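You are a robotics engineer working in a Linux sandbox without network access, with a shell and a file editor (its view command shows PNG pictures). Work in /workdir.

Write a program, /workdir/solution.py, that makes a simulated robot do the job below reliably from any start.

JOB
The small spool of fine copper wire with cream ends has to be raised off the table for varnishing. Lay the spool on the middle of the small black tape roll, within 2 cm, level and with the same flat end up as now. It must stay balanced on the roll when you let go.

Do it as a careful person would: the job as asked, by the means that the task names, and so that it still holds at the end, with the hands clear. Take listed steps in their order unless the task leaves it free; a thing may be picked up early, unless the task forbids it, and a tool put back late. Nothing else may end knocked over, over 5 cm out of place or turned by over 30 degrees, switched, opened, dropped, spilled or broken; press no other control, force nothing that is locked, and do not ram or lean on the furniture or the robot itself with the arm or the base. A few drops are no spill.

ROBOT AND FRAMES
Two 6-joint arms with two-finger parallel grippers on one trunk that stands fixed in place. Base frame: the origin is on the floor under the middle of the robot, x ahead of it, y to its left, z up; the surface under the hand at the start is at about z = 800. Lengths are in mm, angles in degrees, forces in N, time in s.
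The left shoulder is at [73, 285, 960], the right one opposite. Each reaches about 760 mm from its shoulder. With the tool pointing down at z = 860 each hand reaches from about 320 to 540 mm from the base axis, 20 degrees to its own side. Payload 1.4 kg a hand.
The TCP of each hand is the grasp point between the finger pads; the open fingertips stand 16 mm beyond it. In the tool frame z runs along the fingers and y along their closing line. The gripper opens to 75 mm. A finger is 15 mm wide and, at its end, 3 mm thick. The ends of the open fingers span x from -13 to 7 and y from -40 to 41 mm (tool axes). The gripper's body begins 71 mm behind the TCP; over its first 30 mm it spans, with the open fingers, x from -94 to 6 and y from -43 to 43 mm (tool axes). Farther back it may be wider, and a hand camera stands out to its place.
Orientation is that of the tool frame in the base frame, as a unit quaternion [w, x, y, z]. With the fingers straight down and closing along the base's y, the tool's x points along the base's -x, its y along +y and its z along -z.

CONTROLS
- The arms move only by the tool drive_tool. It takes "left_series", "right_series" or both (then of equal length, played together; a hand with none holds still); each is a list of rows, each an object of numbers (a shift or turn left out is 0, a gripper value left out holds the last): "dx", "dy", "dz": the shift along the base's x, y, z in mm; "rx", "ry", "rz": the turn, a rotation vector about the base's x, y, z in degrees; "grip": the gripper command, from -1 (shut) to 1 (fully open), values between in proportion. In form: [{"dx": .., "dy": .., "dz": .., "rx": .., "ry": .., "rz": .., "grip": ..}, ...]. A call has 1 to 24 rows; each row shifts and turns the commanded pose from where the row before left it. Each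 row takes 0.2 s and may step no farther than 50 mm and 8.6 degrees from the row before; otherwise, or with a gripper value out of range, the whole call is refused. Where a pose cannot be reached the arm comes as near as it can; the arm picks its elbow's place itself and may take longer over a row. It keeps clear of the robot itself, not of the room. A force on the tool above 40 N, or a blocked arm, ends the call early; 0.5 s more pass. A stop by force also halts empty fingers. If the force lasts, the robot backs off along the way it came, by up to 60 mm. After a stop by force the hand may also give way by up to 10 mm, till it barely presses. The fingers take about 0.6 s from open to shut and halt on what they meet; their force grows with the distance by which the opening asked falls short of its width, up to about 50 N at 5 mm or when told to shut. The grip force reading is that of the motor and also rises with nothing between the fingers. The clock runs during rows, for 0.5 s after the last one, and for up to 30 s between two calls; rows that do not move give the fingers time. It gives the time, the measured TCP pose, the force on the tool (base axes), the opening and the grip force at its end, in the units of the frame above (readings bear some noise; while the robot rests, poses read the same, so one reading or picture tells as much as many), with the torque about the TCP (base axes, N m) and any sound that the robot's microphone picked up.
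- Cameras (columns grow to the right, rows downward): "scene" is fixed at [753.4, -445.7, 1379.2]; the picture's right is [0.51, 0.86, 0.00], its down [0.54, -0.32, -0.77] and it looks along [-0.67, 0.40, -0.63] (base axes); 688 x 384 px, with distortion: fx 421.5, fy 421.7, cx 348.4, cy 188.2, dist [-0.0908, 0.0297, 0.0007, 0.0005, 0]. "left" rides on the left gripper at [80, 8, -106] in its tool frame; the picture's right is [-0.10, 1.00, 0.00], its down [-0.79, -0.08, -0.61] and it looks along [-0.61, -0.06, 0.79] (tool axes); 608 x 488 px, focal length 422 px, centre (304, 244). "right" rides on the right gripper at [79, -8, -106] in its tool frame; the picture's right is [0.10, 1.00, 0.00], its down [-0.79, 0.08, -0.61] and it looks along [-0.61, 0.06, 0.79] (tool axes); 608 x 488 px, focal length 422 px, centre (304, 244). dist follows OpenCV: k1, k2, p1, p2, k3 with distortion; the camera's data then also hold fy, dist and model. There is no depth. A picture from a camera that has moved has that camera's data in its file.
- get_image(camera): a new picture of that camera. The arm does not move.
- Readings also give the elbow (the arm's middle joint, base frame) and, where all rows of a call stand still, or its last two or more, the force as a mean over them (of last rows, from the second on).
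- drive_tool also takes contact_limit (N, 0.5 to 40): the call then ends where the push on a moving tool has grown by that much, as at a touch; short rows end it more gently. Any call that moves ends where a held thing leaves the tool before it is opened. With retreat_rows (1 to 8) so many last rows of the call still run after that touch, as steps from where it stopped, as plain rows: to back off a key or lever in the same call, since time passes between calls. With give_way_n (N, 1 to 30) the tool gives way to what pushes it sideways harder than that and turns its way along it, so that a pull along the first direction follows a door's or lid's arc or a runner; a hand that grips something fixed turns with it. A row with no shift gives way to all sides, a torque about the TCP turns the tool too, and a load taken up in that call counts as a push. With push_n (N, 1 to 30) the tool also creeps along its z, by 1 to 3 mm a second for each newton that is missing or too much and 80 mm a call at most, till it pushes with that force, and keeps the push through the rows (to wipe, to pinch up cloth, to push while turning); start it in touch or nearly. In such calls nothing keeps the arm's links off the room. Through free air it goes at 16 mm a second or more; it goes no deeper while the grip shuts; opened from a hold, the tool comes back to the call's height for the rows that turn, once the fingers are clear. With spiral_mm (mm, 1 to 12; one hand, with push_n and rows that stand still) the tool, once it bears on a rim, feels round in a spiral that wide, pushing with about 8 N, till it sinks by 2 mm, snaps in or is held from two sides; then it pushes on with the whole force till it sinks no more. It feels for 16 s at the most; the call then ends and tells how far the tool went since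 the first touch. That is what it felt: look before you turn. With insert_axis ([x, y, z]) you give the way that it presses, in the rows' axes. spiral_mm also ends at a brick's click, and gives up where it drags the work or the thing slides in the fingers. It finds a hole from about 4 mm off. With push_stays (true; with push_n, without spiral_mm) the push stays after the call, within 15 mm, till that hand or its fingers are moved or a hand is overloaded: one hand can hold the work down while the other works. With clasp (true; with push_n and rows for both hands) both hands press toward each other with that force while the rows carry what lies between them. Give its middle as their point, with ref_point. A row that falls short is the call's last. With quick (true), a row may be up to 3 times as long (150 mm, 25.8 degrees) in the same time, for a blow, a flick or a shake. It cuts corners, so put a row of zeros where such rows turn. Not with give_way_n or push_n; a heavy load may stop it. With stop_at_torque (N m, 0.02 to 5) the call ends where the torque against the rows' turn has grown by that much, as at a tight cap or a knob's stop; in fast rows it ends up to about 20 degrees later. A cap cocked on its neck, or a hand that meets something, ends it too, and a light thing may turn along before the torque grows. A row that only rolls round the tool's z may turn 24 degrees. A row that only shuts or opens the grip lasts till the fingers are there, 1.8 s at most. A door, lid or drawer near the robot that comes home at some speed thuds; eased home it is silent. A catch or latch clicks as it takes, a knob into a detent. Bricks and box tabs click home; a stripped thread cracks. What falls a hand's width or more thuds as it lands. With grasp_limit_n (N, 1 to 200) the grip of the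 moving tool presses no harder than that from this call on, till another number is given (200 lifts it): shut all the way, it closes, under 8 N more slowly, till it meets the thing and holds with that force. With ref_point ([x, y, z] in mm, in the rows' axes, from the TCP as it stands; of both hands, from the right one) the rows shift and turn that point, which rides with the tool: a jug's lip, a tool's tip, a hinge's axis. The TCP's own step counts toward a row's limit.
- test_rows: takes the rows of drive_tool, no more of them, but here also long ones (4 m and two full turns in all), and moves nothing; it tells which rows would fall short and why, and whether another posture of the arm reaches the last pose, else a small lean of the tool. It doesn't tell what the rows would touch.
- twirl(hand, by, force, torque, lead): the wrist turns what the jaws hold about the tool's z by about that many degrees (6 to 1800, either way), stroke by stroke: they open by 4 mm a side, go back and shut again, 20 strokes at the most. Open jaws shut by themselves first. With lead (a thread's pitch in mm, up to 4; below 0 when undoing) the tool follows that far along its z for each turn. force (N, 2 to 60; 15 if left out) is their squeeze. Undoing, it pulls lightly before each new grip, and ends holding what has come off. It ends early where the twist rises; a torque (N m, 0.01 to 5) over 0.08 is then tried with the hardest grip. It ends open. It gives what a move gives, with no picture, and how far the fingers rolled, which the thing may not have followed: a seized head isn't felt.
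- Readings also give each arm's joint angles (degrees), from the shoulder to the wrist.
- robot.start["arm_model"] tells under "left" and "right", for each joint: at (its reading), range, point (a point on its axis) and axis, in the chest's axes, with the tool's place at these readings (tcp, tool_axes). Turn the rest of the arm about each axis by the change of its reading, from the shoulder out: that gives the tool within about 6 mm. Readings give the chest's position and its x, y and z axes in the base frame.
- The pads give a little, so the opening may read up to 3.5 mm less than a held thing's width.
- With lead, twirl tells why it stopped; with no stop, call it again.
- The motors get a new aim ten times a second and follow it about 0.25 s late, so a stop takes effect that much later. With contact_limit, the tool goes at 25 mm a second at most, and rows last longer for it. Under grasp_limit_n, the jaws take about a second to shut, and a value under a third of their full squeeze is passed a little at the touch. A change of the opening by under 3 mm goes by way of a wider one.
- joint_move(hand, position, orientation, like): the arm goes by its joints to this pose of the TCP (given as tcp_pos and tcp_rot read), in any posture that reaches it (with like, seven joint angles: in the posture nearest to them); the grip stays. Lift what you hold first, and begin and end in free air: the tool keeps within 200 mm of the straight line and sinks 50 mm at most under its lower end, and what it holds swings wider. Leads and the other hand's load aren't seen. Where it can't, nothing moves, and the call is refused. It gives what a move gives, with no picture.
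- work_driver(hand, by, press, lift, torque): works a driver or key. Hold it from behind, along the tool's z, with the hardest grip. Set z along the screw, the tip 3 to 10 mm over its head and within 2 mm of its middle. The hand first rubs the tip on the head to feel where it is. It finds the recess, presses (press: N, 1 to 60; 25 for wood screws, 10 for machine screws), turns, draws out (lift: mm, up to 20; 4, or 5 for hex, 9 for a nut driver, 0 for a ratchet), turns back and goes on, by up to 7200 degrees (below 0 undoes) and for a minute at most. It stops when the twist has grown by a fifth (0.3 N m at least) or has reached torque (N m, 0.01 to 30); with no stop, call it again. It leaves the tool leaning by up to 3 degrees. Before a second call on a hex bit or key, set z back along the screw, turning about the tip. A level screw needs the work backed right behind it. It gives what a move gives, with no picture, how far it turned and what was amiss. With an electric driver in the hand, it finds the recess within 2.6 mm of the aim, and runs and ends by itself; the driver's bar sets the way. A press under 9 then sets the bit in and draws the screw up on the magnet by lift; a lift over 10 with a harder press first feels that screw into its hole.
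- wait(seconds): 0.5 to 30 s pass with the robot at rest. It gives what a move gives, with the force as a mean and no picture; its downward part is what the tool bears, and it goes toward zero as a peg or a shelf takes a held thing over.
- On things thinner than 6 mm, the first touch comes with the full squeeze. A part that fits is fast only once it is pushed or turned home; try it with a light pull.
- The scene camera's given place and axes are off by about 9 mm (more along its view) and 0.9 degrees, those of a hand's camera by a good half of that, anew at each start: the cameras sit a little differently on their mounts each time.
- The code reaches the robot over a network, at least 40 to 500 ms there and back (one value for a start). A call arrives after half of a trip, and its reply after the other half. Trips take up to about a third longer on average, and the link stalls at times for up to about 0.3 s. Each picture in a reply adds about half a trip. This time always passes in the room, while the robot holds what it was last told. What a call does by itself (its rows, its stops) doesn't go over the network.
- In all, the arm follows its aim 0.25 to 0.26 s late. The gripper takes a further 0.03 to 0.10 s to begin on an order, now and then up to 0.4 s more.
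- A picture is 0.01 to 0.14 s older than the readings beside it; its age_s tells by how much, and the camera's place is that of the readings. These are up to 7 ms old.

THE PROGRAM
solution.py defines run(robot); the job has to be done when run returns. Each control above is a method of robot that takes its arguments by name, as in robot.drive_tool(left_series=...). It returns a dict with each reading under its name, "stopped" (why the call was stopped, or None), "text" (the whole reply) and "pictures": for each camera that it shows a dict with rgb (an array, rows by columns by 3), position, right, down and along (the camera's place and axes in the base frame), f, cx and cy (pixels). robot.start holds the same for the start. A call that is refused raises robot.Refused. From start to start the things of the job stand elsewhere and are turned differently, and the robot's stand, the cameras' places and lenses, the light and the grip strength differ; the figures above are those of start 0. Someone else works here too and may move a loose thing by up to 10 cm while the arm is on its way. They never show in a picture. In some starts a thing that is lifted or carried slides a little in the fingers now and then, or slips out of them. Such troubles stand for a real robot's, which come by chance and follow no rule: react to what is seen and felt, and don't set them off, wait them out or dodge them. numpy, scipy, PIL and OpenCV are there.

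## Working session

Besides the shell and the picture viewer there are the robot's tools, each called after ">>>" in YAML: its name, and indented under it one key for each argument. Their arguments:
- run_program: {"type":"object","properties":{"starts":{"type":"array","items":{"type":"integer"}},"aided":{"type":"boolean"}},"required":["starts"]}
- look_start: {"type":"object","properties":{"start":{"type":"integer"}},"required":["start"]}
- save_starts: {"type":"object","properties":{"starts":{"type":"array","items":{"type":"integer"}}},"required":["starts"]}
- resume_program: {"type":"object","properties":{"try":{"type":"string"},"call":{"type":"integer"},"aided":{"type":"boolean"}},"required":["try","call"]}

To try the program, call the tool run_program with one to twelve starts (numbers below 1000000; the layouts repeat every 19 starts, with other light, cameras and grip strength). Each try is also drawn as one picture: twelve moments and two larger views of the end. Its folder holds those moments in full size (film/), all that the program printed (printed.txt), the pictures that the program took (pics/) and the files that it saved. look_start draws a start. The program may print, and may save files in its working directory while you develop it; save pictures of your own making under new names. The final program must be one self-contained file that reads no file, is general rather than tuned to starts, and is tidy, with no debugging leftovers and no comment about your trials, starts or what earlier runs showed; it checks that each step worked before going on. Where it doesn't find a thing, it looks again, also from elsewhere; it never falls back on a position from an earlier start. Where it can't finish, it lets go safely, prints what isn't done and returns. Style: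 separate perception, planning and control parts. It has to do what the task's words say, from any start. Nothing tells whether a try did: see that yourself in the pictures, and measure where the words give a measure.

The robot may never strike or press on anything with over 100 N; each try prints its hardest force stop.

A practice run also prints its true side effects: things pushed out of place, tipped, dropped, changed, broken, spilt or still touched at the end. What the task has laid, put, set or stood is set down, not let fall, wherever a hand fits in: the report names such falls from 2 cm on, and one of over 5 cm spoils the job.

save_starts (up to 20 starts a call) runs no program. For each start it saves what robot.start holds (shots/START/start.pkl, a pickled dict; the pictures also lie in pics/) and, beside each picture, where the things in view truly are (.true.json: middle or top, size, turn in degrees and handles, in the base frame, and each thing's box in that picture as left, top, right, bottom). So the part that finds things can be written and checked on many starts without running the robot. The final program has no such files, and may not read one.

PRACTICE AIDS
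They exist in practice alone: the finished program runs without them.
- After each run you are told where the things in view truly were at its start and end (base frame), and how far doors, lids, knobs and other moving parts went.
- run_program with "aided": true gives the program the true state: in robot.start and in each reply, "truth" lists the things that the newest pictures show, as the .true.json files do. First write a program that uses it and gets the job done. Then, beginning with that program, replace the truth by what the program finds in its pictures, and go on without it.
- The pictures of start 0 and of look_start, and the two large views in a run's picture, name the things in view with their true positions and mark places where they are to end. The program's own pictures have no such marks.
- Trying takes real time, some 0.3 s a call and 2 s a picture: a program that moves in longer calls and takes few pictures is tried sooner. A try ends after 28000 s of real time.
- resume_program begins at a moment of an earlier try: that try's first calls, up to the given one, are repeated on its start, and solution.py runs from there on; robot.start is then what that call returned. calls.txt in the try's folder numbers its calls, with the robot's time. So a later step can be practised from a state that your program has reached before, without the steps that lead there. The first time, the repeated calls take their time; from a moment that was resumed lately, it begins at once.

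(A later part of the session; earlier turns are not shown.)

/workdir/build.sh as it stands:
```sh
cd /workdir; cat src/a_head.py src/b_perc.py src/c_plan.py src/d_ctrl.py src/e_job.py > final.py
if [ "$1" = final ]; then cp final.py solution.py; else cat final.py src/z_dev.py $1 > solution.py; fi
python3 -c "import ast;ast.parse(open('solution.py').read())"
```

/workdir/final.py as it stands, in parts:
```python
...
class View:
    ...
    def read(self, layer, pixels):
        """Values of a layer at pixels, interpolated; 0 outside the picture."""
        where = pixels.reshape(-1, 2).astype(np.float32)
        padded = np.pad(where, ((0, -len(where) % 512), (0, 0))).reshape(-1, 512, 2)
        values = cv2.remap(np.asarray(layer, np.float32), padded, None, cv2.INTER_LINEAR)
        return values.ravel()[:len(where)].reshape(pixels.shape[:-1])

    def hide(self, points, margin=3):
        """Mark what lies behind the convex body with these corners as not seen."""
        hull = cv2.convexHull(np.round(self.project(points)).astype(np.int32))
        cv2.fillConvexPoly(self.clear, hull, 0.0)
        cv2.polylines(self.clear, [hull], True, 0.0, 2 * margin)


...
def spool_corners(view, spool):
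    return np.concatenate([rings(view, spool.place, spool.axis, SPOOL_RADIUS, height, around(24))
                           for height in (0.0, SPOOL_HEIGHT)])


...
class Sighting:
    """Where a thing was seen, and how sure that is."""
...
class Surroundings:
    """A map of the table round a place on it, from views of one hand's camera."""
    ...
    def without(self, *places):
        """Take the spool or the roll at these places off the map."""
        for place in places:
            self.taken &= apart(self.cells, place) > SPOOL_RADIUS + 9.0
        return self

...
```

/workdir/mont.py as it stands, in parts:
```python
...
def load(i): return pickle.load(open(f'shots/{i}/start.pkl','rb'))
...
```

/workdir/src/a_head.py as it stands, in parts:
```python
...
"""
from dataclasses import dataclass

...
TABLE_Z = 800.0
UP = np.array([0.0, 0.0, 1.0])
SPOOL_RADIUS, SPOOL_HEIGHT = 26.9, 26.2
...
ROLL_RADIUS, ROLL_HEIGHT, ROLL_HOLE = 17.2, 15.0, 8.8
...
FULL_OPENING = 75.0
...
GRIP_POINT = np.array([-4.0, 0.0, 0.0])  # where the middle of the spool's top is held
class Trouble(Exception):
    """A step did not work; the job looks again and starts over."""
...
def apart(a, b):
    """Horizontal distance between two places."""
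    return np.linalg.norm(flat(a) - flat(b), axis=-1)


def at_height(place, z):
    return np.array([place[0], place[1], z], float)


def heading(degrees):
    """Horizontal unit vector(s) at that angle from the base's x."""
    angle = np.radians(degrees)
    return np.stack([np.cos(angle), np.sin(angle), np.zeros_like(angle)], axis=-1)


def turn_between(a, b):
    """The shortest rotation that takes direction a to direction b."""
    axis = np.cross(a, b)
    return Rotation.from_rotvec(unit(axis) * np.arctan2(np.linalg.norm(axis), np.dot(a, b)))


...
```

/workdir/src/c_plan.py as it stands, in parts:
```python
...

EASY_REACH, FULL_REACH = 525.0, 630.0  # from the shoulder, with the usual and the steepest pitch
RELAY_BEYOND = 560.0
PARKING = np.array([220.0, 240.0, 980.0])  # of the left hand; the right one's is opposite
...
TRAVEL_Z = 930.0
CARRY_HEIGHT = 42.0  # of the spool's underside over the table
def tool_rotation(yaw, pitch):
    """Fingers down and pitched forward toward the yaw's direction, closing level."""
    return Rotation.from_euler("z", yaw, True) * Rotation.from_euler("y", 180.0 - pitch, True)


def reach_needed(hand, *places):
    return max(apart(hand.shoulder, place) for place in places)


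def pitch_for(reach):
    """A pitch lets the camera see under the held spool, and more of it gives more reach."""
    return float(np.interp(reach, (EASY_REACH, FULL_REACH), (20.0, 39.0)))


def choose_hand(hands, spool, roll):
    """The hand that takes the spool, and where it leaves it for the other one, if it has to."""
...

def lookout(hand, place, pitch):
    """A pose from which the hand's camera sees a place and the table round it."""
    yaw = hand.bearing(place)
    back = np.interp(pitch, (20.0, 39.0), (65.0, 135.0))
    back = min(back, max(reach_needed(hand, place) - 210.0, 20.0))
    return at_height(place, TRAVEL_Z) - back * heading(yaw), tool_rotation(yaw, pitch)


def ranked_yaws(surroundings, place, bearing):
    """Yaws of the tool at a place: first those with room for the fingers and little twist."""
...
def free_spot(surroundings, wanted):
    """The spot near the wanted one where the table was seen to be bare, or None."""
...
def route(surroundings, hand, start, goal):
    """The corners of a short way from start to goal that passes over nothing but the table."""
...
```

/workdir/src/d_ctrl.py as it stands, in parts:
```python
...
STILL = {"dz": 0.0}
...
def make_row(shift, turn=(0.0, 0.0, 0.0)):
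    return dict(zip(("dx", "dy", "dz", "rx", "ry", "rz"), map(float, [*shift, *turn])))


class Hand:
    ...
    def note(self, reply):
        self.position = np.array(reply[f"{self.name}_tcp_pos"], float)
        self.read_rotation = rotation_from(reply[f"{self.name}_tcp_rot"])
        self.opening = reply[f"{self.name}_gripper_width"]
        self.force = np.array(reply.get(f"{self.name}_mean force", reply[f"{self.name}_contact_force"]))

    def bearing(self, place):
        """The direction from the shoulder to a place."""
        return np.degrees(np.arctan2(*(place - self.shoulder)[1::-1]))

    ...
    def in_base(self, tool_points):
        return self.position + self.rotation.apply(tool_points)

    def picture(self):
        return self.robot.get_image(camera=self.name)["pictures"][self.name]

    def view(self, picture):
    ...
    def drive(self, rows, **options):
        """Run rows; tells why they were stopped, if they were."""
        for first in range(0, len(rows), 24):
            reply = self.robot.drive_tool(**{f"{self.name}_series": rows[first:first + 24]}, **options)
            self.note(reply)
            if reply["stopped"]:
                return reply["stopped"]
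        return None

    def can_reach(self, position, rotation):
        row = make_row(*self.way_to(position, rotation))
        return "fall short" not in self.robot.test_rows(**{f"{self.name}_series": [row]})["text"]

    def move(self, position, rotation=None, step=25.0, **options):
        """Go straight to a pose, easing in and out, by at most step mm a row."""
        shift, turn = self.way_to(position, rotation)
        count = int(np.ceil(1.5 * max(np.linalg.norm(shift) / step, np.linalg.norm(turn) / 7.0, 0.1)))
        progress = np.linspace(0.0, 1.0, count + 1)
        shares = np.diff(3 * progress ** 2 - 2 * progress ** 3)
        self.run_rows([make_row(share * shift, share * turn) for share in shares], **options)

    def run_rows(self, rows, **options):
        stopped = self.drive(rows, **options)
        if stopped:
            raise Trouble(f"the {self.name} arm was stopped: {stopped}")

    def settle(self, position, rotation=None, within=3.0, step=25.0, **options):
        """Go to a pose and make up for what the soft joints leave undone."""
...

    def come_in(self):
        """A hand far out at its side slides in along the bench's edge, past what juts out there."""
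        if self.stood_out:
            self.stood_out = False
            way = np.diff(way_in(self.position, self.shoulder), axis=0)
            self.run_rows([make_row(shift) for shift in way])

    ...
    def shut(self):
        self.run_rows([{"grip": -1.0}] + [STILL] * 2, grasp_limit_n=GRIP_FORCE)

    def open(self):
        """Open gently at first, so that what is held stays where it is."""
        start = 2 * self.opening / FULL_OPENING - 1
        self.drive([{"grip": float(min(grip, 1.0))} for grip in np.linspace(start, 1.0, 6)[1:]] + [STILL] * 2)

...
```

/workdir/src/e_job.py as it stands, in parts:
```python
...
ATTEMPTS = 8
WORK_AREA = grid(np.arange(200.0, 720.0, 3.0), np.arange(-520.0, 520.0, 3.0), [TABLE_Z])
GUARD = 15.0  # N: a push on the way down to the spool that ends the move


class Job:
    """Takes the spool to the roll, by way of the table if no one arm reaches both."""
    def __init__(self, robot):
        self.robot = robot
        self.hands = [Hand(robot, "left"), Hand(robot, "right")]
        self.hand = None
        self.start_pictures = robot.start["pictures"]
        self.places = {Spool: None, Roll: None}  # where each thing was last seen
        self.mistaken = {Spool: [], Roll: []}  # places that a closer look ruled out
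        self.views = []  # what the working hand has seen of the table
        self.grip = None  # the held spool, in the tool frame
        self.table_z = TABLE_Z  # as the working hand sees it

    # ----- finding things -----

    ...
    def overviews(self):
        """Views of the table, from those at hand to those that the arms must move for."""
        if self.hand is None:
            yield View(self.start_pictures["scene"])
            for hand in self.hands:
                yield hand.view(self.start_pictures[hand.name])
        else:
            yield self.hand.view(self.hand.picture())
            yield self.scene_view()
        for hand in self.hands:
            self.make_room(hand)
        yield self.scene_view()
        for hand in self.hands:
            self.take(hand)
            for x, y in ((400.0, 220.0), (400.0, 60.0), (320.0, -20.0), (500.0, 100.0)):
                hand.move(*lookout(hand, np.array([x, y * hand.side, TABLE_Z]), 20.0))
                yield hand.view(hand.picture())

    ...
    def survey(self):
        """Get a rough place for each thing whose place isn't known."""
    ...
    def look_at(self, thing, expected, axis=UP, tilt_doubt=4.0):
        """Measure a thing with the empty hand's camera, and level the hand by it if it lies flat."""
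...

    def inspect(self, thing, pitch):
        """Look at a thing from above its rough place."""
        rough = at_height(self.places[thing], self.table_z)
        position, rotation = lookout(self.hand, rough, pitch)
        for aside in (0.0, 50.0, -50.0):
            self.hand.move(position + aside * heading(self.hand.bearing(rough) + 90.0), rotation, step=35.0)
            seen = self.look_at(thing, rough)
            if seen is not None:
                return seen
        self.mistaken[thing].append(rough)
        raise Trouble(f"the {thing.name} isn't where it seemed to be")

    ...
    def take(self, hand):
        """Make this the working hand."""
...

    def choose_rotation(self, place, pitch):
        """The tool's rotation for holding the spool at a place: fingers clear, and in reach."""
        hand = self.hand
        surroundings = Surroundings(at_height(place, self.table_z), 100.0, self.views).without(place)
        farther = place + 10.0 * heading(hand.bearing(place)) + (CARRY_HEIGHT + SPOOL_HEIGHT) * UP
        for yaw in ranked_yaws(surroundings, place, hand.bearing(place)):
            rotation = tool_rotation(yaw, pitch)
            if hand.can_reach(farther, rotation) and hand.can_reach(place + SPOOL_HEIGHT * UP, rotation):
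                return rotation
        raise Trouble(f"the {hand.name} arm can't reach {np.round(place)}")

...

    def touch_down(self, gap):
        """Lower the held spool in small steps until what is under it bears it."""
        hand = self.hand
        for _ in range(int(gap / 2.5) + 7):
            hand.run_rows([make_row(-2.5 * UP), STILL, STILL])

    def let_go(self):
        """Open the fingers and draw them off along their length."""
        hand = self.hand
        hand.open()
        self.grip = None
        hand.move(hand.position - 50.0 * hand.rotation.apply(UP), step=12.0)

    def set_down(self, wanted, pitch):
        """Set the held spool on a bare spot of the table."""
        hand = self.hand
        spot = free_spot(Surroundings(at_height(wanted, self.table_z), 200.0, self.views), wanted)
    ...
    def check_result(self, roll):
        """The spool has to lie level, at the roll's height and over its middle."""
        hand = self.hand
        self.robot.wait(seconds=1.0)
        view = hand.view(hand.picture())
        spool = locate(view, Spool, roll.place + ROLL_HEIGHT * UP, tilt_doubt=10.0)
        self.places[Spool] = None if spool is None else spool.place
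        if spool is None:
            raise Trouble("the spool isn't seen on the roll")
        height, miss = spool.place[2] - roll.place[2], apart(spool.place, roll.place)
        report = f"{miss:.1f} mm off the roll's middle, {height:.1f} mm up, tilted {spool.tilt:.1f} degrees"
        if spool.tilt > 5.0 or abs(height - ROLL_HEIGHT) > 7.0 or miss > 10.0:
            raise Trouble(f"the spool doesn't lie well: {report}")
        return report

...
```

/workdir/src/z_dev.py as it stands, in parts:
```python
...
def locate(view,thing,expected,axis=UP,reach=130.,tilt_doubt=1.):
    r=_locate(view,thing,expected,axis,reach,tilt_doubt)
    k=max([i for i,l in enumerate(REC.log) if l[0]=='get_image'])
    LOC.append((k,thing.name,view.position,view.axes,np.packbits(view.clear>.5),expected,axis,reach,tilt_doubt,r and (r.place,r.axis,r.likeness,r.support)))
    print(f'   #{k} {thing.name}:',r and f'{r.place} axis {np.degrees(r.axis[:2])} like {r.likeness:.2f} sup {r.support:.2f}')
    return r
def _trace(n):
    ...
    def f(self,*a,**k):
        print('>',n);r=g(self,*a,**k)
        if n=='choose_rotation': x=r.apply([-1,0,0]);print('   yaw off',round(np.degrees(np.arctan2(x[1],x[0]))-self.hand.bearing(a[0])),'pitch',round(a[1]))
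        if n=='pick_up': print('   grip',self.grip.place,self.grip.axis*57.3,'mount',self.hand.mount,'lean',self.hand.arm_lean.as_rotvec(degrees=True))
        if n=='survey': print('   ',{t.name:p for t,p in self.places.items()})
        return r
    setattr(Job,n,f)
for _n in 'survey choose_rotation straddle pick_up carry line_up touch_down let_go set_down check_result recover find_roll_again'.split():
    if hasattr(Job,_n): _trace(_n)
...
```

```bash
cd /workdir; cp -r src src_v1; python3 - <<'E'
p='src/e_job.py';s=open(p).read()
head=s[:s.index("    def choose_rotation(")]
head=head.replace("""        self.table_z = TABLE_Z  # as the working hand sees it
""","""        self.table_z = TABLE_Z  # as the working hand sees it
        self.pitch = USUAL_PITCH  # of the tool, while it holds the spool
""").replace("""    def inspect(self, thing, pitch):
        \"\"\"Look at a thing from above its rough place.\"\"\"
        rough = at_height(self.places[thing], self.table_z)
        position, rotation = lookout(self.hand, rough, pitch)
""","""    def inspect(self, thing):
        \"\"\"Look at a thing from above its rough place.\"\"\"
        rough = at_height(self.places[thing], max(self.places[thing][2], self.table_z))
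        position, rotation = lookout(self.hand, rough)
""").replace("lookout(hand, np.array([x, y * hand.side, TABLE_Z]), 20.0)","lookout(hand, np.array([x, y * hand.side, TABLE_Z]))")
tail='''    def choose_rotation(self, place):
        """The tool's rotation for holding the spool at a place: fingers clear, and in reach."""
        hand = self.hand
        surroundings = Surroundings(at_height(place, self.table_z), 100.0, self.views).without(place)
        farther = place + 10.0 * heading(hand.bearing(place)) + (CARRY_HEIGHT + SPOOL_HEIGHT) * UP
        for yaw in ranked_yaws(surroundings, place, hand.bearing(place)):
            rotation = tool_rotation(yaw, self.pitch)
            if hand.can_reach(farther, rotation) and hand.can_reach(place + SPOOL_HEIGHT * UP, rotation):
                return rotation
        raise Trouble(f"the {hand.name} arm can't reach {np.round(place)}")

    # ----- picking up -----

    def straddle(self, spool):
        """Bring the open fingers down on both sides of the spool, looking on the way."""
        hand = self.hand
        rotation = self.choose_rotation(spool.place)
        along = rotation.apply(UP)

        def grasp_position():
            return spool.place + SPOOL_HEIGHT * spool.axis - rotation.apply(GRIP_POINT)

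        for short, allowed, moved in ((55.0, 8.0, 22.0), (26.0, 4.0, 8.0), (0.0, 3.5, 8.0)):
            for _ in range(4):
                guard = {"contact_limit": GUARD} if short < 50.0 else {}
                hand.move(grasp_position() - short * along, rotation, step=20.0, **guard)
                before, spool = spool, self.look_at(Spool, spool.place, spool.axis, tilt_doubt=2.0)
                if spool is None or apart(spool.place, before.place) > moved:
                    raise Trouble("the spool has been moved")
                miss = np.linalg.norm(grasp_position() - short * along - hand.position)
                if miss < allowed:
                    break
            if miss > 2 * allowed or hand.mount is None:
                raise Trouble("the fingers don't get in line with the spool")
        return spool

    def look_in_hand(self):
        """Measure the held spool anew; gives the view, with the spool masked, and the spool."""
        hand = self.hand
        view = hand.view(hand.picture())
        if not hand.holds_spool:
            raise Trouble("the spool isn't in the fingers")
        spool = locate(view, Spool, hand.in_base(self.grip.place), hand.rotation.apply(self.grip.axis),
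                       reach=24.0, tilt_doubt=10.0)
        if spool is None:
            raise Trouble("the spool isn't seen in the fingers")
        self.note_grip(spool)
        view.hide(spool_corners(view, spool))
        return view, spool

    def note_grip(self, spool):
        to_tool = self.hand.rotation.inv()
        self.grip = Sighting(to_tool.apply(spool.place - self.hand.position), to_tool.apply(spool.axis), 1.0)

    def lift(self):
        """Bring the held spool straight up to the height at which it is carried."""
        hand = self.hand
        rise = self.table_z + CARRY_HEIGHT - hand.in_base(self.grip.place)[2]
        hand.settle(hand.position + rise * UP, within=4.0, step=12.0)

    def pick_up(self, spool):
        self.note_grip(self.straddle(spool))
        self.hand.shut()
        self.look_in_hand()
        self.lift()
        _, lifted = self.look_in_hand()
        if lifted.place[2] < self.table_z + CARRY_HEIGHT / 2:
            raise Trouble("the spool didn't come up with the hand")

    # ----- carrying and laying down -----

    def pose_for(self, place, rotation):
        """The tool's pose, near that rotation, which holds the spool level at a place."""
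        levelling = turn_between(rotation.apply(self.grip.axis), UP)
        share = min(1.0, MOST_LEVELLING / max(np.degrees(levelling.magnitude()), 1.0))
        rotation = Rotation.from_rotvec(share * levelling.as_rotvec()) * rotation
        return place - rotation.apply(self.grip.place), rotation

    def carry(self, goal):
        """Carry the spool low over the table, round what stands on it, to above the goal.

        Gives the tool's rotation there.
        """
        hand = self.hand
        rotation = self.choose_rotation(goal)
        start, goal = (at_height(place, self.table_z) for place in (hand.in_base(self.grip.place), goal))
        surroundings = Surroundings((start + goal) / 2, 340.0, self.views).without(start, goal)
        for corner in route(surroundings, hand, start, goal):
            twist = Rotation.from_euler("z", hand.bearing(corner) - hand.bearing(goal), True)
            hand.move(*self.pose_for(corner + CARRY_HEIGHT * UP, twist * rotation), step=20.0)
        return rotation

    def find_roll_again(self, expected):
        """With the spool in hand, look for the roll from all sides of its last place."""
        hand = self.hand
        start = hand.position
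        for direction in (180.0, 90.0, -90.0, 0.0):
            stand = start + 70.0 * heading(hand.bearing(expected) + direction)
            if not hand.can_reach(stand, None):
                continue
            hand.settle(stand, within=5.0, step=20.0)
            view, _ = self.look_in_hand()
            self.views.append(view)
            roll = locate(view, Roll, expected)
            if roll is not None:
                return roll
        self.places[Roll] = None
        raise Trouble("the tape roll is no longer seen")

    def line_up(self, rotation):
        """Bring the held spool close over the middle of the roll; gives the gap left between them."""
        hand = self.hand
        stages = [(CARRY_HEIGHT - ROLL_HEIGHT, 4.0), (12.0, 2.5)]  # the gap, and how far off it may be
        stage = 0
        for _ in range(20):
            view, spool = self.look_in_hand()
            before = self.places[Roll]
            roll = locate(view, Roll, before)
            if roll is None or apart(roll.place, before) > 20.0:
                self.views, stage = [view], 0
                self.lift()
                self.places[Roll] = (roll or self.find_roll_again(before)).place
                rotation = self.carry(self.places[Roll])
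                continue
            self.places[Roll], self.table_z = roll.place, roll.place[2]
            gap = spool.place[2] - roll.place[2] - ROLL_HEIGHT
            wanted, allowed = stages[stage]
            if (apart(roll.place, before) < 4.0 and apart(spool.place, roll.place) < allowed
                    and spool.tilt < 2.5 and abs(gap - wanted) < 7.0):
                if stage == len(stages) - 1:
                    return gap
                stage += 1
            hand.move(*self.pose_for(roll.place + (ROLL_HEIGHT + stages[stage][0]) * UP, rotation), step=10.0)
        raise Trouble("the spool doesn't get in line with the roll")

    def let_go(self):
        """Open the fingers and draw them off along their length."""
        hand = self.hand
        self.places[Spool], self.grip = hand.in_base(self.grip.place), None
        hand.open()
        hand.move(hand.position - 50.0 * hand.rotation.apply(UP), step=12.0)

    def lay_on_roll(self):
        """Set the held spool on the roll, and let go once it is seen to rest there."""
        rotation = self.carry(self.places[Roll])
        for _ in range(3):
            borne = self.hand.touch_down(self.line_up(rotation))
            _, spool = self.look_in_hand()
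            height = spool.place[2] - self.table_z
            if borne and apart(spool.place, self.places[Roll]) < 6.0 and abs(height - ROLL_HEIGHT) < 7.0:
                self.let_go()
                return
            self.lift()
        raise Trouble("the spool doesn't come to rest on the roll")

    def set_down(self, wanted):
        """Set the held spool on a bare spot of the table."""
        hand = self.hand
        spot = free_spot(Surroundings(at_height(wanted, self.table_z), 200.0, self.views), wanted)
        if spot is None:
            raise Trouble("no bare spot is seen on the table")
        rotation = self.carry(spot)
        self.look_in_hand()
        hand.move(*self.pose_for(spot + 14.0 * UP, rotation), step=10.0)
        self.lower_and_let_go()

    def lower_and_let_go(self):
        hand = self.hand
        gap = hand.in_base(self.grip.place)[2] - self.table_z
        if not hand.touch_down(gap):
            hand.touch_down(10.0)
        self.let_go()

    def check_result(self):
        """The spool has to lie level and over the roll's middle, as high as it was laid."""
        hand, laid = self.hand, self.places[Spool]
        self.robot.wait(seconds=1.0)
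        spool = locate(hand.view(hand.picture()), Spool, laid, tilt_doubt=10.0)
        self.places[Spool] = None if spool is None else spool.place
        if spool is None:
            raise Trouble("the spool isn't seen on the roll")
        miss = apart(spool.place, self.places[Roll])
        report = f"{miss:.1f} mm off the roll's middle and tilted by {spool.tilt:.1f} degrees"
        if spool.tilt > 6.0 or miss > 10.0 or spool.place[2] < laid[2] - ROLL_HEIGHT / 2:
            raise Trouble(f"the spool doesn't lie well, {report}")
        return report

    # ----- the whole -----

    def attempt(self):
        """Move the spool once. Gives a report if it then lies on the roll, else None."""
        self.survey()
        hand, relay = choose_hand(self.hands, self.places[Spool], self.places[Roll])
        goal = self.places[Roll] if relay is None else relay
        if reach_needed(hand, self.places[Spool], goal) > FULL_REACH + 30.0:
            self.places = {Spool: None, Roll: None}
            raise Trouble("the spool or the roll is out of reach")
        self.take(hand)

        if relay is not None:
            hand.move(*lookout(hand, relay), step=35.0)
            self.views.append(hand.view(hand.picture()))
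            spool = self.inspect(Spool)
            self.table_z = spool.place[2]
        else:
            if apart(self.places[Spool], goal) > SPOOL_RADIUS + ROLL_RADIUS:
                goal = self.inspect(Roll).place
                self.table_z = goal[2]
            spool = self.inspect(Spool)
        self.pitch = pitch_for(reach_needed(hand, spool.place, goal))
        self.pick_up(spool)
        if relay is not None:
            self.set_down(relay)
            return None
        self.lay_on_roll()
        return self.check_result()

    def recover(self):
        """After a trouble: leave the hand empty, open and clear of the table."""
        hand = self.hand
        if hand is None:
            return
        hand.pause()
        if self.grip is not None and hand.holds_spool:
            with suppress(Trouble):
                self.lift()
                self.set_down(hand.in_base(self.grip.place))
        if self.grip is not None and hand.holds_spool:
            with suppress(Trouble):
                self.lower_and_let_go()
        if self.grip is not None:
            self.places[Spool], self.grip = at_height(hand.in_base(self.grip.place), self.table_z), None
        if hand.opening < FULL_OPENING - 2.0:
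            hand.open()
        with suppress(Trouble):
            hand.rise(TRAVEL_Z)


def run(robot):
    job = Job(robot)
    for _ in range(ATTEMPTS):
        try:
            report = job.attempt()
        except Trouble as trouble:
            print(f"Starting over: {trouble}.")
            job.recover()
            continue
        if report:
            job.recover()
            print(f"Done: the spool lies on the tape roll, {report}.")
            return
    print("Not done: the spool does not lie on the tape roll.")
'''
s=(head+tail).replace('''GUARD = 15.0  # N: a push on the way down to the spool that ends the move
''','''GUARD = 15.0  # N: a push on the way down to the spool that ends the move
MOST_LEVELLING = 15.0  # how far the tool leans to make up for a tilt of the held spool
''')
open(p,'w').write(s)

p='src/c_plan.py';s=open(p).read()
s=s.replace('''EASY_REACH, FULL_REACH = 525.0, 630.0  # from the shoulder, with the usual and the steepest pitch
''','''USUAL_PITCH, STEEPEST_PITCH = 20.0, 39.0
EASY_REACH, FULL_REACH = 525.0, 630.0  # from the shoulder, with these two pitches
''').replace("(EASY_REACH, FULL_REACH), (20.0, 39.0)","(EASY_REACH, FULL_REACH), (USUAL_PITCH, STEEPEST_PITCH)")
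s=s.replace('''def lookout(hand, place, pitch):
    """A pose from which the hand's camera sees a place and the table round it."""
    yaw = hand.bearing(place)
    back = np.interp(pitch, (20.0, 39.0), (65.0, 135.0))
    back = min(back, max(reach_needed(hand, place) - 210.0, 20.0))
    return at_height(place, TRAVEL_Z) - back * heading(yaw), tool_rotation(yaw, pitch)
''','''def lookout(hand, place):
    """A pose from which the hand's camera sees a place and the table round it."""
    yaw, reach = hand.bearing(place), reach_needed(hand, place)
    back = np.interp(reach, (230.0, 275.0, EASY_REACH, FULL_REACH), (20.0, 65.0, 65.0, 135.0))
    return at_height(place, TRAVEL_Z) - back * heading(yaw), tool_rotation(yaw, pitch_for(reach))
''')
open(p,'w').write(s)

p='src/d_ctrl.py';s=open(p).read()
s=s.replace('''        return self.robot.get_image(camera=self.name)["pictures"][self.name]
''','''        reply = self.robot.get_image(camera=self.name)
        self.opening = reply.get(f"{self.name}_gripper_width", self.opening)
        return reply["pictures"][self.name]
''')
s=s.replace('''            reply = self.robot.drive_tool(**{f"{self.name}_series": rows[first:first + 24]}, **options)
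            self.note(reply)
''','''            try:
                reply = self.robot.drive_tool(**{f"{self.name}_series": rows[first:first + 24]}, **options)
            except self.robot.Refused as refusal:
                return f"refused: {refusal}"
            self.note(reply)
''')
s=s.replace('''    def come_in(self):''','''    def touch_down(self, gap):
        """Sink in small steps until what is held is borne. False if that isn't so soon after the gap."""
        heights = [self.position[2]]
        while heights[0] - heights[-1] < gap + 8.0:
            self.run_rows([make_row(-2.5 * UP), STILL, STILL])
            heights.append(self.position[2])
            patience = 2 if heights[0] - heights[-1] > gap - 3.0 else 4
            if len(heights) > patience and heights[-1 - patience] - heights[-1] < 0.6 * patience:
                return True
        return False

    def pause(self):
        """Let things come to rest, and read the hand anew."""
        self.note(self.robot.wait(seconds=1.0))

    def come_in(self):''')
s=s.replace("        self.force = np.array(reply.get(f\"{self.name}_mean force\", reply[f\"{self.name}_contact_force\"]))\n","")
open(p,'w').write(s)
p='src/a_head.py';s=open(p).read()
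s=s.replace("from dataclasses","from contextlib import suppress\nfrom dataclasses")
open(p,'w').write(s)
p='src/e_job.py';s=open(p).read()
s=s.replace("        self.robot.wait(seconds=1.0)\n","        hand.pause()\n")
open(p,'w').write(s)
p='src/z_dev.py';s=open(p).read()
s=s.replace("round(a[1])","round(self.pitch)").replace("line_up touch_down let_go","line_up lay_on_roll let_go")
open(p,'w').write(s)
E
sh build.sh; python3 - <<'E'
import pickle
L,LOC=pickle.load(open('/workdir/runs/007_start0/log.pkl','rb'))
print(L[11][2].keys());print(L[11][2]['text']);print(L[44][2].keys())
E
```

```text
dict_keys(['stopped', 'text', 'taken', 'truth', 'pictures'])
taken
dict_keys(['stopped', 'text', 't', 'left_tcp_pos', 'left_tcp_rot', 'left_contact_force', 'left_mean force', 'left_moment', 'left_gripper_width', 'left_grasp_force', 'left_joint angles', 'left_elbow', 'right_tcp_pos', 'right_tcp_rot', 'right_contact_force', 'right_mean force', 'right_moment', 'right_gripper_width', 'right_grasp_force', 'right_joint angles', 'right_elbow', 'chest position', 'chest axes', 'truth', 'pictures'])
```

```bash
cd /workdir; python3 - <<'E'
p='src/d_ctrl.py';s=open(p).read()
s=s.replace('''        reply = self.robot.get_image(camera=self.name)
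        self.opening = reply.get(f"{self.name}_gripper_width", self.opening)
        return reply["pictures"][self.name]
''','''        return self.robot.get_image(camera=self.name)["pictures"][self.name]
''')
open(p,'w').write(s)
import pickle,numpy as np
from scipy.spatial.transform import Rotation as R
np.set_printoptions(precision=1,suppress=True)
L,LOC=pickle.load(open('/workdir/runs/007_start0/log.pkl','rb'))
for k,(n,a,x) in enumerate(L):
    if 'right_tcp_pos' in x: last=x
    if n in('get_image','start'):
        r=R.from_quat(np.roll(last['right_tcp_rot'],-1))
        print(k,r.inv().apply(np.array(x['pictures']['right']['position'])-last['right_tcp_pos']),x['pictures']['right'].get('age_s'))
E
sh build.sh
```

```text
0 [  80.    -8.  -106.6] 0.034
3 [  80.2   -7.4 -106.8] 0.035
5 [  80.2   -7.4 -106.5] 0.039
11 [  79.7   -7.5 -106.5] 0.034
13 [  79.9   -7.4 -106.5] 0.026
15 [  80.    -7.6 -106.5] 0.039
17 [  79.9   -7.8 -106.9] 0.045
19 [  79.7   -7.5 -107.1] 0.041
21 [  79.9   -7.8 -106.7] 0.024
24 [  79.9   -7.3 -106.7] 0.022
26 [  79.8   -7.7 -106.8] 0.05
28 [  80.   -8. -107.] 0.051
30 [  80.    -8.2 -106.7] 0.046
45 [  79.6   -7.8 -106.9] 0.028
```

>>> run_program:
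  starts: [1,2,3]
  aided: true

```text
start 1: the program ran to its end; ended at 72 s after 57 calls; force stops 0; side effects: none; picture: runs/008_start1/film.png
truly, at the start (base frame, mm): copper crossover coil middle [431.0, 295.0, 813.0], turned -39.0 degrees; small black tape roll middle [322.0, 102.0, 807.0], turned -37.0 degrees; blue tape roll middle [350.0, -120.0, 818.0], turned -90.0 degrees; maple glue block middle [520.0, 0.0, 816.0], turned 0.0 degrees; front parallel clamp handle middle [213.0, 627.0, 844.0], turned to 0.0 degrees (shut -2880.0, open 2880.0); sponge middle [525.0, 428.0, 816.0]; bamboo glue block middle [560.0, -75.0, 816.0], turned -62.0 degrees; grey water bowl middle [540.0, 548.0, 830.0], turned -90.0 degrees; green trigger clamp middle [585.0, 240.0, 817.0], turned -90.0 degrees; sanding block middle [545.0, -200.0, 815.0], turned -114.0 degrees; green trigger clamp release button middle [637.0, 131.0, 814.0], slid to -0.0 (shut 0.0, open 5.0); side parallel clamp jaw middle [120.0, 724.0, 886.0], slid to 626.3 (shut 0.0, open 660.0); green trigger clamp jaw middle [632.0, 193.0, 814.0], slid to 120.0 (shut 0.0, open 150.0); glue dish middle [680.0, 0.0, 817.0], turned -90.0 degrees; plywood offcut middle [660.0, 462.0, 811.0], turned -99.0 degrees
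truly, at the end (base frame, mm): copper crossover coil middle [322.0, 101.0, 828.0], turned -68.0 degrees; small black tape roll middle [323.0, 101.0, 807.0], turned -37.0 degrees; blue tape roll middle [350.0, -120.0, 818.0], turned -90.0 degrees; maple glue block middle [520.0, 0.0, 816.0], turned 0.0 degrees; bamboo glue block middle [560.0, -75.0, 816.0], turned -62.0 degrees; green trigger clamp release button middle [637.0, 131.0, 814.0], slid to -0.0 (shut 0.0, open 5.0); green trigger clamp jaw middle [632.0, 193.0, 814.0], slid to 120.0 (shut 0.0, open 150.0); sanding block middle [545.0, -200.0, 815.0], turned -114.0 degrees; short walnut brace middle [550.0, -320.0, 815.0], turned -74.0 degrees; green trigger clamp middle [585.0, 240.0, 817.0], turned -90.0 degrees; green trigger clamp trigger middle [684.0, 151.0, 813.0], turned to -0.0 degrees (shut 0.0, open 22.0); glue dish middle [680.0, 0.0, 817.0], turned -90.0 degrees
truly, parts that move: front parallel clamp handle turns from -2880 (shut) to 2880 (open) degrees: 0 at the start, 0 to 0 on the way, 0 at the end; green trigger clamp release button slides from 0 (shut) to 5 (open) mm: -0 at the start, -0 to -0 on the way, -0 at the end; side parallel clamp jaw slides from 0 (shut) to 660 (open) mm: 626.3 at the start, 626.3 to 626.3 on the way, 626.3 at the end; green trigger clamp jaw slides from 0 (shut) to 150 (open) mm: 120 at the start, 120 to 120 on the way, 120 at the end; green trigger clamp trigger turns from 0 (shut) to 22 (open) degrees: -0 at the start, -0 to -0 on the way, -0 at the end
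 0.80 sup 0.95
   #37 tape roll: [324.4 106.5 797.4] axis [0.1 0.1] like 0.97 sup 0.95
#38 t50.0 l d[-2.2 -3.8 -2.1] -> [320.8, 108.1, 862.0] F[-4.7, 3.6, -2.0] w52.9 S[320.0, 102.0, 856.0] t1 R[322.0, 102.0, 807.0]  
   #39 spool: [323.5 106.5 838.5] axis [ 0.4 -0.1] like 0.79 sup 0.96
   #39 tape roll: [325.  106.8 797.1] axis [0.2 0.1] like 0.98 sup 0.92
#40 t51.8 l d[  1.3   0.3 -14.5] -> [325.9, 105.3, 852.0] F[0.1, 0.4, 0.5] w52.9 S[325.0, 99.0, 846.0] t1 R[322.0, 102.0, 807.0]  
   #41 spool: [329.1 103.1 828.7] axis [-0.9  0.4] like 0.80 sup 0.96
   #41 tape roll: [324.9 107.6 797.6] axis [0.1 0. ] like 0.99 sup 0.93
#42 t53.7 l d[-3.9  4.2 -4. ] -> [321.9, 109.4, 846.0] F[-4.2, 1.7, -0.7] w52.9 S[320.0, 102.0, 840.0] t0 R[322.0, 102.0, 807.0]  
   #43 spool: [324.7 107.7 823. ] axis [-0.1 -0.2] like 0.81 sup 0.98
   #43 tape roll: [324.9 108.7 798.1] axis [-0.1  0.1] like 1.00 sup 1.00
#44 t55.6 l d[ 0.   0.  -2.5] -> [321.8, 108.8, 844.4] F[-0.68, 0.22, 0.24] w52.9 S[320.0, 102.0, 838.0] t0 R[322.0, 102.0, 807.0]  
#45 t56.7 l d[ 0.   0.  -2.5] -> [322.5, 108.2, 842.8] F[0.66, -0.38, 0.61] w52.9 S[321.0, 101.0, 836.0] t0 R[322.0, 102.0, 807.0]  
#46 t57.9 l d[ 0.   0.  -2.5] -> [321.6, 108.9, 839.8] F[0.79, -0.58, 0.01] w52.9 S[320.0, 102.0, 834.0] t0 R[322.0, 102.0, 807.0]  
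#47 t59.1 l d[ 0.   0.  -2.5] -> [321.6, 109.1, 837.6] F[-0.51, 0.13, 0.62] w52.9 S[320.0, 102.0, 831.0] t0 R[322.0, 102.0, 807.0]  
#48 t60.3 l d[ 0.   0.  -2.5] -> [322.1, 108.6, 834.8] F[0.11, -0.61, 0.53] w52.9 S[321.0, 102.0, 829.0] t0 R[322.0, 102.0, 807.0]  
#49 t61.4 l d[ 0.   0.  -2.5] -> [322.1, 108.4, 834.1] F[-0.46, 0.38, 2.74] w52.9 S[321.0, 101.0, 828.0] t0 R[322.0, 102.0, 808.0]  
#50 t62.6 l d[ 0.   0.  -2.5] -> [323.4, 107.5, 833.9] F[-0.42, -0.2, 2.35] w52.9 S[322.0, 100.0, 828.0] t0 R[323.0, 101.0, 808.0]  
   #51 spool: [326.2 105.8 810.8] axis [-0.3 -0. ] like 0.82 sup 0.97
> let_go
#52 t65.4 l d[0. 0. 0.] -> [324.8, 106.8, 832.1] F[-0.64, 0.17, 1.28] w74.8 S[322.0, 101.0, 828.0] t0 R[323.0, 101.0, 807.0]  
#53 t67.4 l d[-14.4  10.9  46.6] -> [307.1, 119.5, 870.7] F[1.2, -0.3, -2.9] w74.8 S[322.0, 101.0, 828.0] t0 R[323.0, 101.0, 807.0]  
> check_result
   #55 spool: [326.8 104.4 810.5] axis [-0.3  0.5] like 0.95 sup 0.92
> recover
#57 t72.2 l d[ 0.   0.  59.1] -> [308.5, 119.2, 930.3] F[-1.2, 0.8, -3.5] w74.8 S[322.0, 101.0, 828.0] t0 R[323.0, 101.0, 807.0]  
Done: the spool lies on the tape roll, 4.7 mm off the roll's middle and tilted by 0.6 degrees.

start 2: the program ran to its end; ended at 284 s after 235 calls; force stops 0; side effects: none; picture: runs/008_start2/film.png
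truly, at the start (base frame, mm): copper crossover coil middle [438.0, 124.0, 813.0], turned -70.0 degrees; small black tape roll middle [429.0, -59.0, 807.0], turned 101.0 degrees; blue tape roll middle [450.0, -307.0, 818.0], turned -90.0 degrees; maple glue block middle [620.0, 50.0, 816.0], turned 0.0 degrees; sponge middle [625.0, 478.0, 816.0]; green trigger clamp jaw middle [732.0, 243.0, 814.0], slid to 120.0 (shut 0.0, open 150.0); green trigger clamp middle [685.0, 290.0, 817.0], turned -90.0 degrees; green trigger clamp release button middle [737.0, 181.0, 814.0], slid to -0.0 (shut 0.0, open 5.0); bamboo glue block middle [660.0, -25.0, 816.0], turned -62.0 degrees; sanding block middle [645.0, -150.0, 815.0], turned -114.0 degrees
truly, at the end (base frame, mm): copper crossover coil middle [508.0, 144.0, 813.0], turned -49.0 degrees; small black tape roll middle [429.0, -59.0, 807.0], turned 101.0 degrees; maple glue block middle [620.0, 50.0, 816.0], turned 0.0 degrees; bamboo glue block middle [660.0, -25.0, 816.0], turned -62.0 degrees; green trigger clamp jaw middle [732.0, 243.0, 814.0], slid to 120.0 (shut 0.0, open 150.0); blue tape roll middle [450.0, -307.0, 818.0], turned -90.0 degrees; glue dish middle [780.0, 50.0, 817.0], turned -90.0 degrees; sanding block middle [645.0, -150.0, 815.0], turned -114.0 degrees; sponge middle [625.0, 478.0, 816.0]; pencil middle [850.0, 250.0, 804.0], turned -87.0 degrees; bamboo panel middle [795.0, -135.0, 809.0], turned -90.0 degrees; short walnut brace middle [650.0, -270.0, 815.0], turned -74.0 degrees
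truly, parts that move: green trigger clamp jaw slides from 0 (shut) to 150 (open) mm: 120 at the start, 120 to 120 on the way, 120 at the end; green trigger clamp release button slides from 0 (shut) to 5 (open) mm: -0 at the start, -0 to -0 on the way, -0 at the end; green trigger clamp trigger turns from 0 (shut) to 22 (open) degrees: -0 at the start, -0 to -0 on the way, -0 at the end
go
#215 t254.8 l d[0. 0. 0.] -> [519.5, 137.3, 836.8] F[-0.77, 0.32, 0.76] w75.0 S[514.0, 140.0, 813.0] t0 R[429.0, -59.0, 807.0]  
#216 t256.8 l d[-17.1   6.   46.6] -> [503.1, 143.0, 873.3] F[5.3, -0.8, -0.1] w75.0 S[514.0, 140.0, 813.0] t0 R[429.0, -59.0, 807.0]  
#217 t258.2 l d[ 0.   0.  56.7] -> [501.6, 143.2, 927.0] F[-0.2, 0.3, -1.5] w75.0 S[514.0, 140.0, 813.0] t0 R[429.0, -59.0, 807.0]  
> survey
    {'spool': array([516.6, 137. , 800.2]), 'tape roll': array([429.9, -58.5, 803.7])}
#218 t260.6 l d[-118.4 -156.5    3. ] -> [382.3, -13.4, 938.6] F[-1.7, 2.7, -1.5] w75.0 S[514.0, 140.0, 813.0] t0 R[429.0, -59.0, 807.0]  
   #219 tape roll: [428.9 -56.4 803.1] axis [ 0.7 -0.1] like 1.00 sup 1.00
#220 t263.9 l d[ 73.1 172.2  -8.6] -> [452.8, 155.6, 927.5] F[0.2, -1.4, -0.1] w75.0 S[514.0, 140.0, 813.0] t0 R[429.0, -59.0, 807.0]  
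   #221 spool: [519.8 143.7 799.5] axis [-0.9 -0.1] like 0.96 sup 0.92
> pick_up
> straddle
> choose_rotation
   yaw off 0 pitch 20
#224 t266.7 l d[ 43.7  -4.8 -52.4] -> [496.6, 151.5, 881.6] F[3.7, -1.5, 0.9] w75.0 S[514.0, 140.0, 813.0] t0 R[429.0, -59.0, 807.0]  
   #225 spool: [518.8 140.9 799.6] axis [0.  0.1] like 0.96 sup 0.92
#226 t269.3 l d[ 10.2  -6.4 -32.7] -> [505.9, 146.6, 849.9] F[-5.6, 1.6, -0.1] w75.0 S[514.0, 140.0, 813.0] t0 R[429.0, -59.0, 807.0]  
   #227 spool: [516.1 139.4 799.6] axis [ 0.4 -0.1] like 0.91 sup 0.89
#228 t271.7 l d[  6.9  -6.1 -25.3] -> [514.0, 141.5, 824.4] F[-6.2, 2.6, 0.0] w75.0 S[514.0, 140.0, 813.0] t0 R[429.0, -59.0, 807.0]  
   #229 spool: [515.8 138.3 800. ] axis [-0.  -0.1] like 0.83 sup 0.85
#230 t274.4 l d[0. 0. 0.] -> [515.4, 140.5, 824.8] F[-1.97, 1.14, 0.63] w52.9 S[515.0, 141.0, 813.0] t0 R[429.0, -59.0, 807.0]  
   #231 spool: [516.1 140.  799.8] axis [ 0.  -0.1] like 0.80 sup 0.91
#232 t277.2 l d[ 0.   0.  45.9] -> [513.7, 141.8, 856.5] F[-4.6, 1.6, -1.5] w19.4 S[508.0, 144.0, 813.0] t0 R[429.0, -59.0, 807.0] stopped in row 6 (left hand): the held thing left the tool; the commanded pose is now the measured one 
Starting over: the left arm was stopped: stopped in row 6 (left hand): the held thing left the tool; the commanded pose is now the measured one.
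> recover
#234 t281.9 l d[0. 0. 0.] -> [513.4, 141.8, 856.7] F[-2.33, 0.69, -0.66] w74.9 S[508.0, 144.0, 813.0] t0 R[429.0, -59.0, 807.0]  
#235 t283.5 l d[ 0.   0.  73.3] -> [511.5, 141.8, 921.7] F[-1.9, 1.0, -2.4] w74.9 S[508.0, 144.0, 813.0] t0 R[429.0, -59.0, 807.0]  
Not done: the spool does not lie on the tape roll.

start 3: the program ran to its end; ended at 127 s after 90 calls; force stops 0; side effects: none; picture: runs/008_start3/film.png
truly, at the start (base frame, mm): copper crossover coil middle [420.0, -6.0, 813.0], turned 148.0 degrees; small black tape roll middle [418.0, -118.0, 807.0], turned 132.0 degrees; front parallel clamp handle middle [313.0, 627.0, 844.0], turned to 0.0 degrees (shut -2880.0, open 2880.0); blue tape roll middle [450.0, -359.0, 818.0], turned -90.0 degrees; long trigger clamp release button middle [263.0, 667.0, 1081.0], slid to -0.0 (shut 0.0, open 5.0); front parallel clamp release button middle [260.0, 674.0, 844.0], slid to -0.0 (shut 0.0, open 5.0); long trigger clamp trigger middle [263.0, 686.0, 1128.0], turned to -0.0 degrees (shut 0.0, open 22.0); side parallel clamp jaw middle [220.0, 724.0, 886.0], slid to 626.3 (shut 0.0, open 660.0); long trigger clamp jaw middle [263.0, 729.0, 1078.0], slid to 444.8 (shut 0.0, open 610.0); front parallel clamp jaw middle [270.0, 726.0, 844.0], slid to 444.9 (shut 0.0, open 600.0); sanding block middle [645.0, -200.0, 815.0], turned -114.0 degrees; sponge middle [625.0, 428.0, 816.0]; short walnut brace middle [650.0, -320.0, 815.0], turned -74.0 degrees; side parallel clamp handle middle [122.0, 768.0, 887.0], turned to -0.0 degrees (shut -2880.0, open 2880.0); short trigger clamp middle [234.0, 816.0, 843.0], turned -54.0 degrees; grey water bowl middle [640.0, 548.0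, 830.0], turned -90.0 degrees
truly, at the end (base frame, mm): copper crossover coil middle [419.0, -119.0, 828.0], turned 136.0 degrees; small black tape roll middle [418.0, -118.0, 807.0], turned 132.0 degrees; front parallel clamp handle middle [313.0, 627.0, 844.0], turned to 0.0 degrees (shut -2880.0, open 2880.0); long trigger clamp release button middle [263.0, 667.0, 1081.0], slid to -0.0 (shut 0.0, open 5.0); blue tape roll middle [450.0, -359.0, 818.0], turned -90.0 degrees; maple glue block middle [620.0, 0.0, 816.0], turned 0.0 degrees; sanding block middle [645.0, -200.0, 815.0], turned -114.0 degrees; front parallel clamp release button middle [260.0, 674.0, 844.0], slid to -0.0 (shut 0.0, open 5.0); bamboo glue block middle [660.0, -75.0, 816.0], turned -62.0 degrees; long trigger clamp trigger middle [263.0, 686.0, 1128.0], turned to -0.0 degrees (shut 0.0, open 22.0); side parallel clamp jaw middle [220.0, 724.0, 886.0], slid to 626.3 (shut 0.0, open 660.0); long trigger clamp jaw middle [263.0, 729.0, 1078.0], slid to 444.8 (shut 0.0, open 610.0); front parallel clamp jaw middle [270.0, 726.0, 844.0], slid to 444.9 (shut 0.0, open 600.0); sponge middle [625.0, 428.0, 816.0]; side parallel clamp handle middle [122.0, 768.0, 887.0], turned to -0.0 degrees (shut -2880.0, open 2880.0); short trigger clamp middle [234.0, 816.0, 843.0], turned -54.0 degrees
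truly, parts that move: front parallel clamp handle turns from -2880 (shut) to 2880 (open) degrees: 0 at the start, 0 to 0 on the way, 0 at the end; long trigger clamp release button slides from 0 (shut) to 5 (open) mm: -0 at the start, -0 to -0 on the way, -0 at the end; front parallel clamp release button slides from 0 (shut) to 5 (open) mm: -0 at the start, -0 to -0 on the way, -0 at the end; long trigger clamp trigger turns from 0 (shut) to 22 (open) degrees: -0 at the start, -0 to -0 on the way, -0 at the end; side parallel clamp jaw slides from 0 (shut) to 660 (open) mm: 626.3 at the start, 626.3 to 626.3 on the way, 626.3 at the end; long trigger clamp jaw slides from 0 (shut) to 610 (open) mm: 444.8 at the start, 444.8 to 444.8 on the way, 444.8 at the end; front parallel clamp jaw slides from 0 (shut) to 600 (open) mm: 444.9 at the start, 444.9 to 444.9 on the way, 444.9 at the end; side parallel clamp handle turns from -2880 (shut) to 2880 (open) degrees: -0 at the start, -0 to -0 on the way, -0 at the end
0] t1 R[418.0, -118.0, 807.0]  
   #71 spool: [ 420.1 -112.4  838.9] axis [-0.6 -0.4] like 0.81 sup 0.88
   #71 tape roll: [ 418.7 -111.4  805.2] axis [ 0.1 -0.1] like 0.98 sup 0.91
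#72 t99.0 r d[ 0.   0.  -2.5] -> [417.8, -113.4, 862.2] F[2.16, 0.18, -0.53] w53.3 S[418.0, -120.0, 847.0] t1 R[418.0, -118.0, 807.0]  
#73 t100.4 r d[ 0.   0.  -2.5] -> [417.9, -113.4, 860.7] F[2.47, 0.77, -0.08] w53.3 S[418.0, -120.0, 845.0] t1 R[418.0, -118.0, 807.0]  
#74 t101.9 r d[ 0.   0.  -2.5] -> [419.3, -113.0, 860.4] F[-0.47, -0.76, 0.26] w53.3 S[420.0, -119.0, 845.0] t1 R[418.0, -118.0, 807.0]  
#75 t103.3 r d[ 0.   0.  -2.5] -> [419.4, -112.6, 858.4] F[0.57, -0.25, 1.19] w53.3 S[420.0, -119.0, 843.0] t1 R[418.0, -118.0, 807.0]  
#76 t104.8 r d[ 0.   0.  -2.5] -> [420.0, -112.2, 855.9] F[0.54, -0.31, 0.26] w53.3 S[421.0, -118.0, 841.0] t2 R[418.0, -118.0, 807.0]  
#77 t106.2 r d[ 0.   0.  -2.5] -> [419.2, -113.2, 852.7] F[1.01, 0.28, 0.32] w53.3 S[420.0, -119.0, 838.0] t1 R[418.0, -118.0, 807.0]  
#78 t107.7 r d[ 0.   0.  -2.5] -> [419.4, -112.5, 850.6] F[0.86, -0.32, 0.54] w53.3 S[420.0, -119.0, 835.0] t1 R[418.0, -118.0, 807.0]  
#79 t109.2 r d[ 0.   0.  -2.5] -> [419.0, -112.7, 849.3] F[0.33, 0.32, 0.5] w53.3 S[419.0, -119.0, 834.0] t1 R[418.0, -118.0, 807.0]  
#80 t110.6 r d[ 0.   0.  -2.5] -> [418.3, -112.4, 846.1] F[0.53, -0.49, 0.08] w53.3 S[419.0, -119.0, 831.0] t1 R[418.0, -118.0, 807.0]  
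#81 t112.1 r d[ 0.   0.  -2.5] -> [417.9, -112.5, 843.5] F[1.55, 0.1, 0.91] w53.3 S[419.0, -119.0, 828.0] t1 R[418.0, -118.0, 808.0]  
#82 t113.5 r d[ 0.   0.  -2.5] -> [418.0, -112.5, 843.4] F[-0.07, -0.63, 1.76] w53.3 S[419.0, -119.0, 828.0] t1 R[418.0, -118.0, 808.0]  
#83 t115.0 r d[ 0.   0.  -2.5] -> [418.8, -112.5, 842.8] F[0.77, 0.13, 3.51] w53.3 S[419.0, -119.0, 828.0] t0 R[418.0, -118.0, 808.0]  
   #84 spool: [ 421.2 -111.   816.9] axis [-2.1  0.2] like 0.85 sup 0.75
> let_go
#85 t118.4 r d[0. 0. 0.] -> [421.3, -111.3, 841.5] F[-0.79, -0.46, 0.91] w75.1 S[419.0, -119.0, 828.0] t0 R[418.0, -118.0, 807.0]  
#86 t120.7 r d[-17.3  -8.8  46.1] -> [403.6, -120.6, 880.3] F[0.6, -0.3, -2.0] w75.1 S[419.0, -119.0, 828.0] t0 R[418.0, -118.0, 807.0]  
> check_result
   #88 spool: [ 421.9 -112.3  818.1] axis [-0.1 -0. ] like 0.86 sup 0.88
> recover
#90 t126.7 r d[ 0.   0.  49.5] -> [401.9, -121.3, 927.7] F[2.1, 0.2, -2.2] w75.1 S[419.0, -119.0, 828.0] t0 R[418.0, -118.0, 807.0]  
Done: the spool lies on the tape roll, 3.3 mm off the roll's middle and tilted by 0.1 degrees.
```

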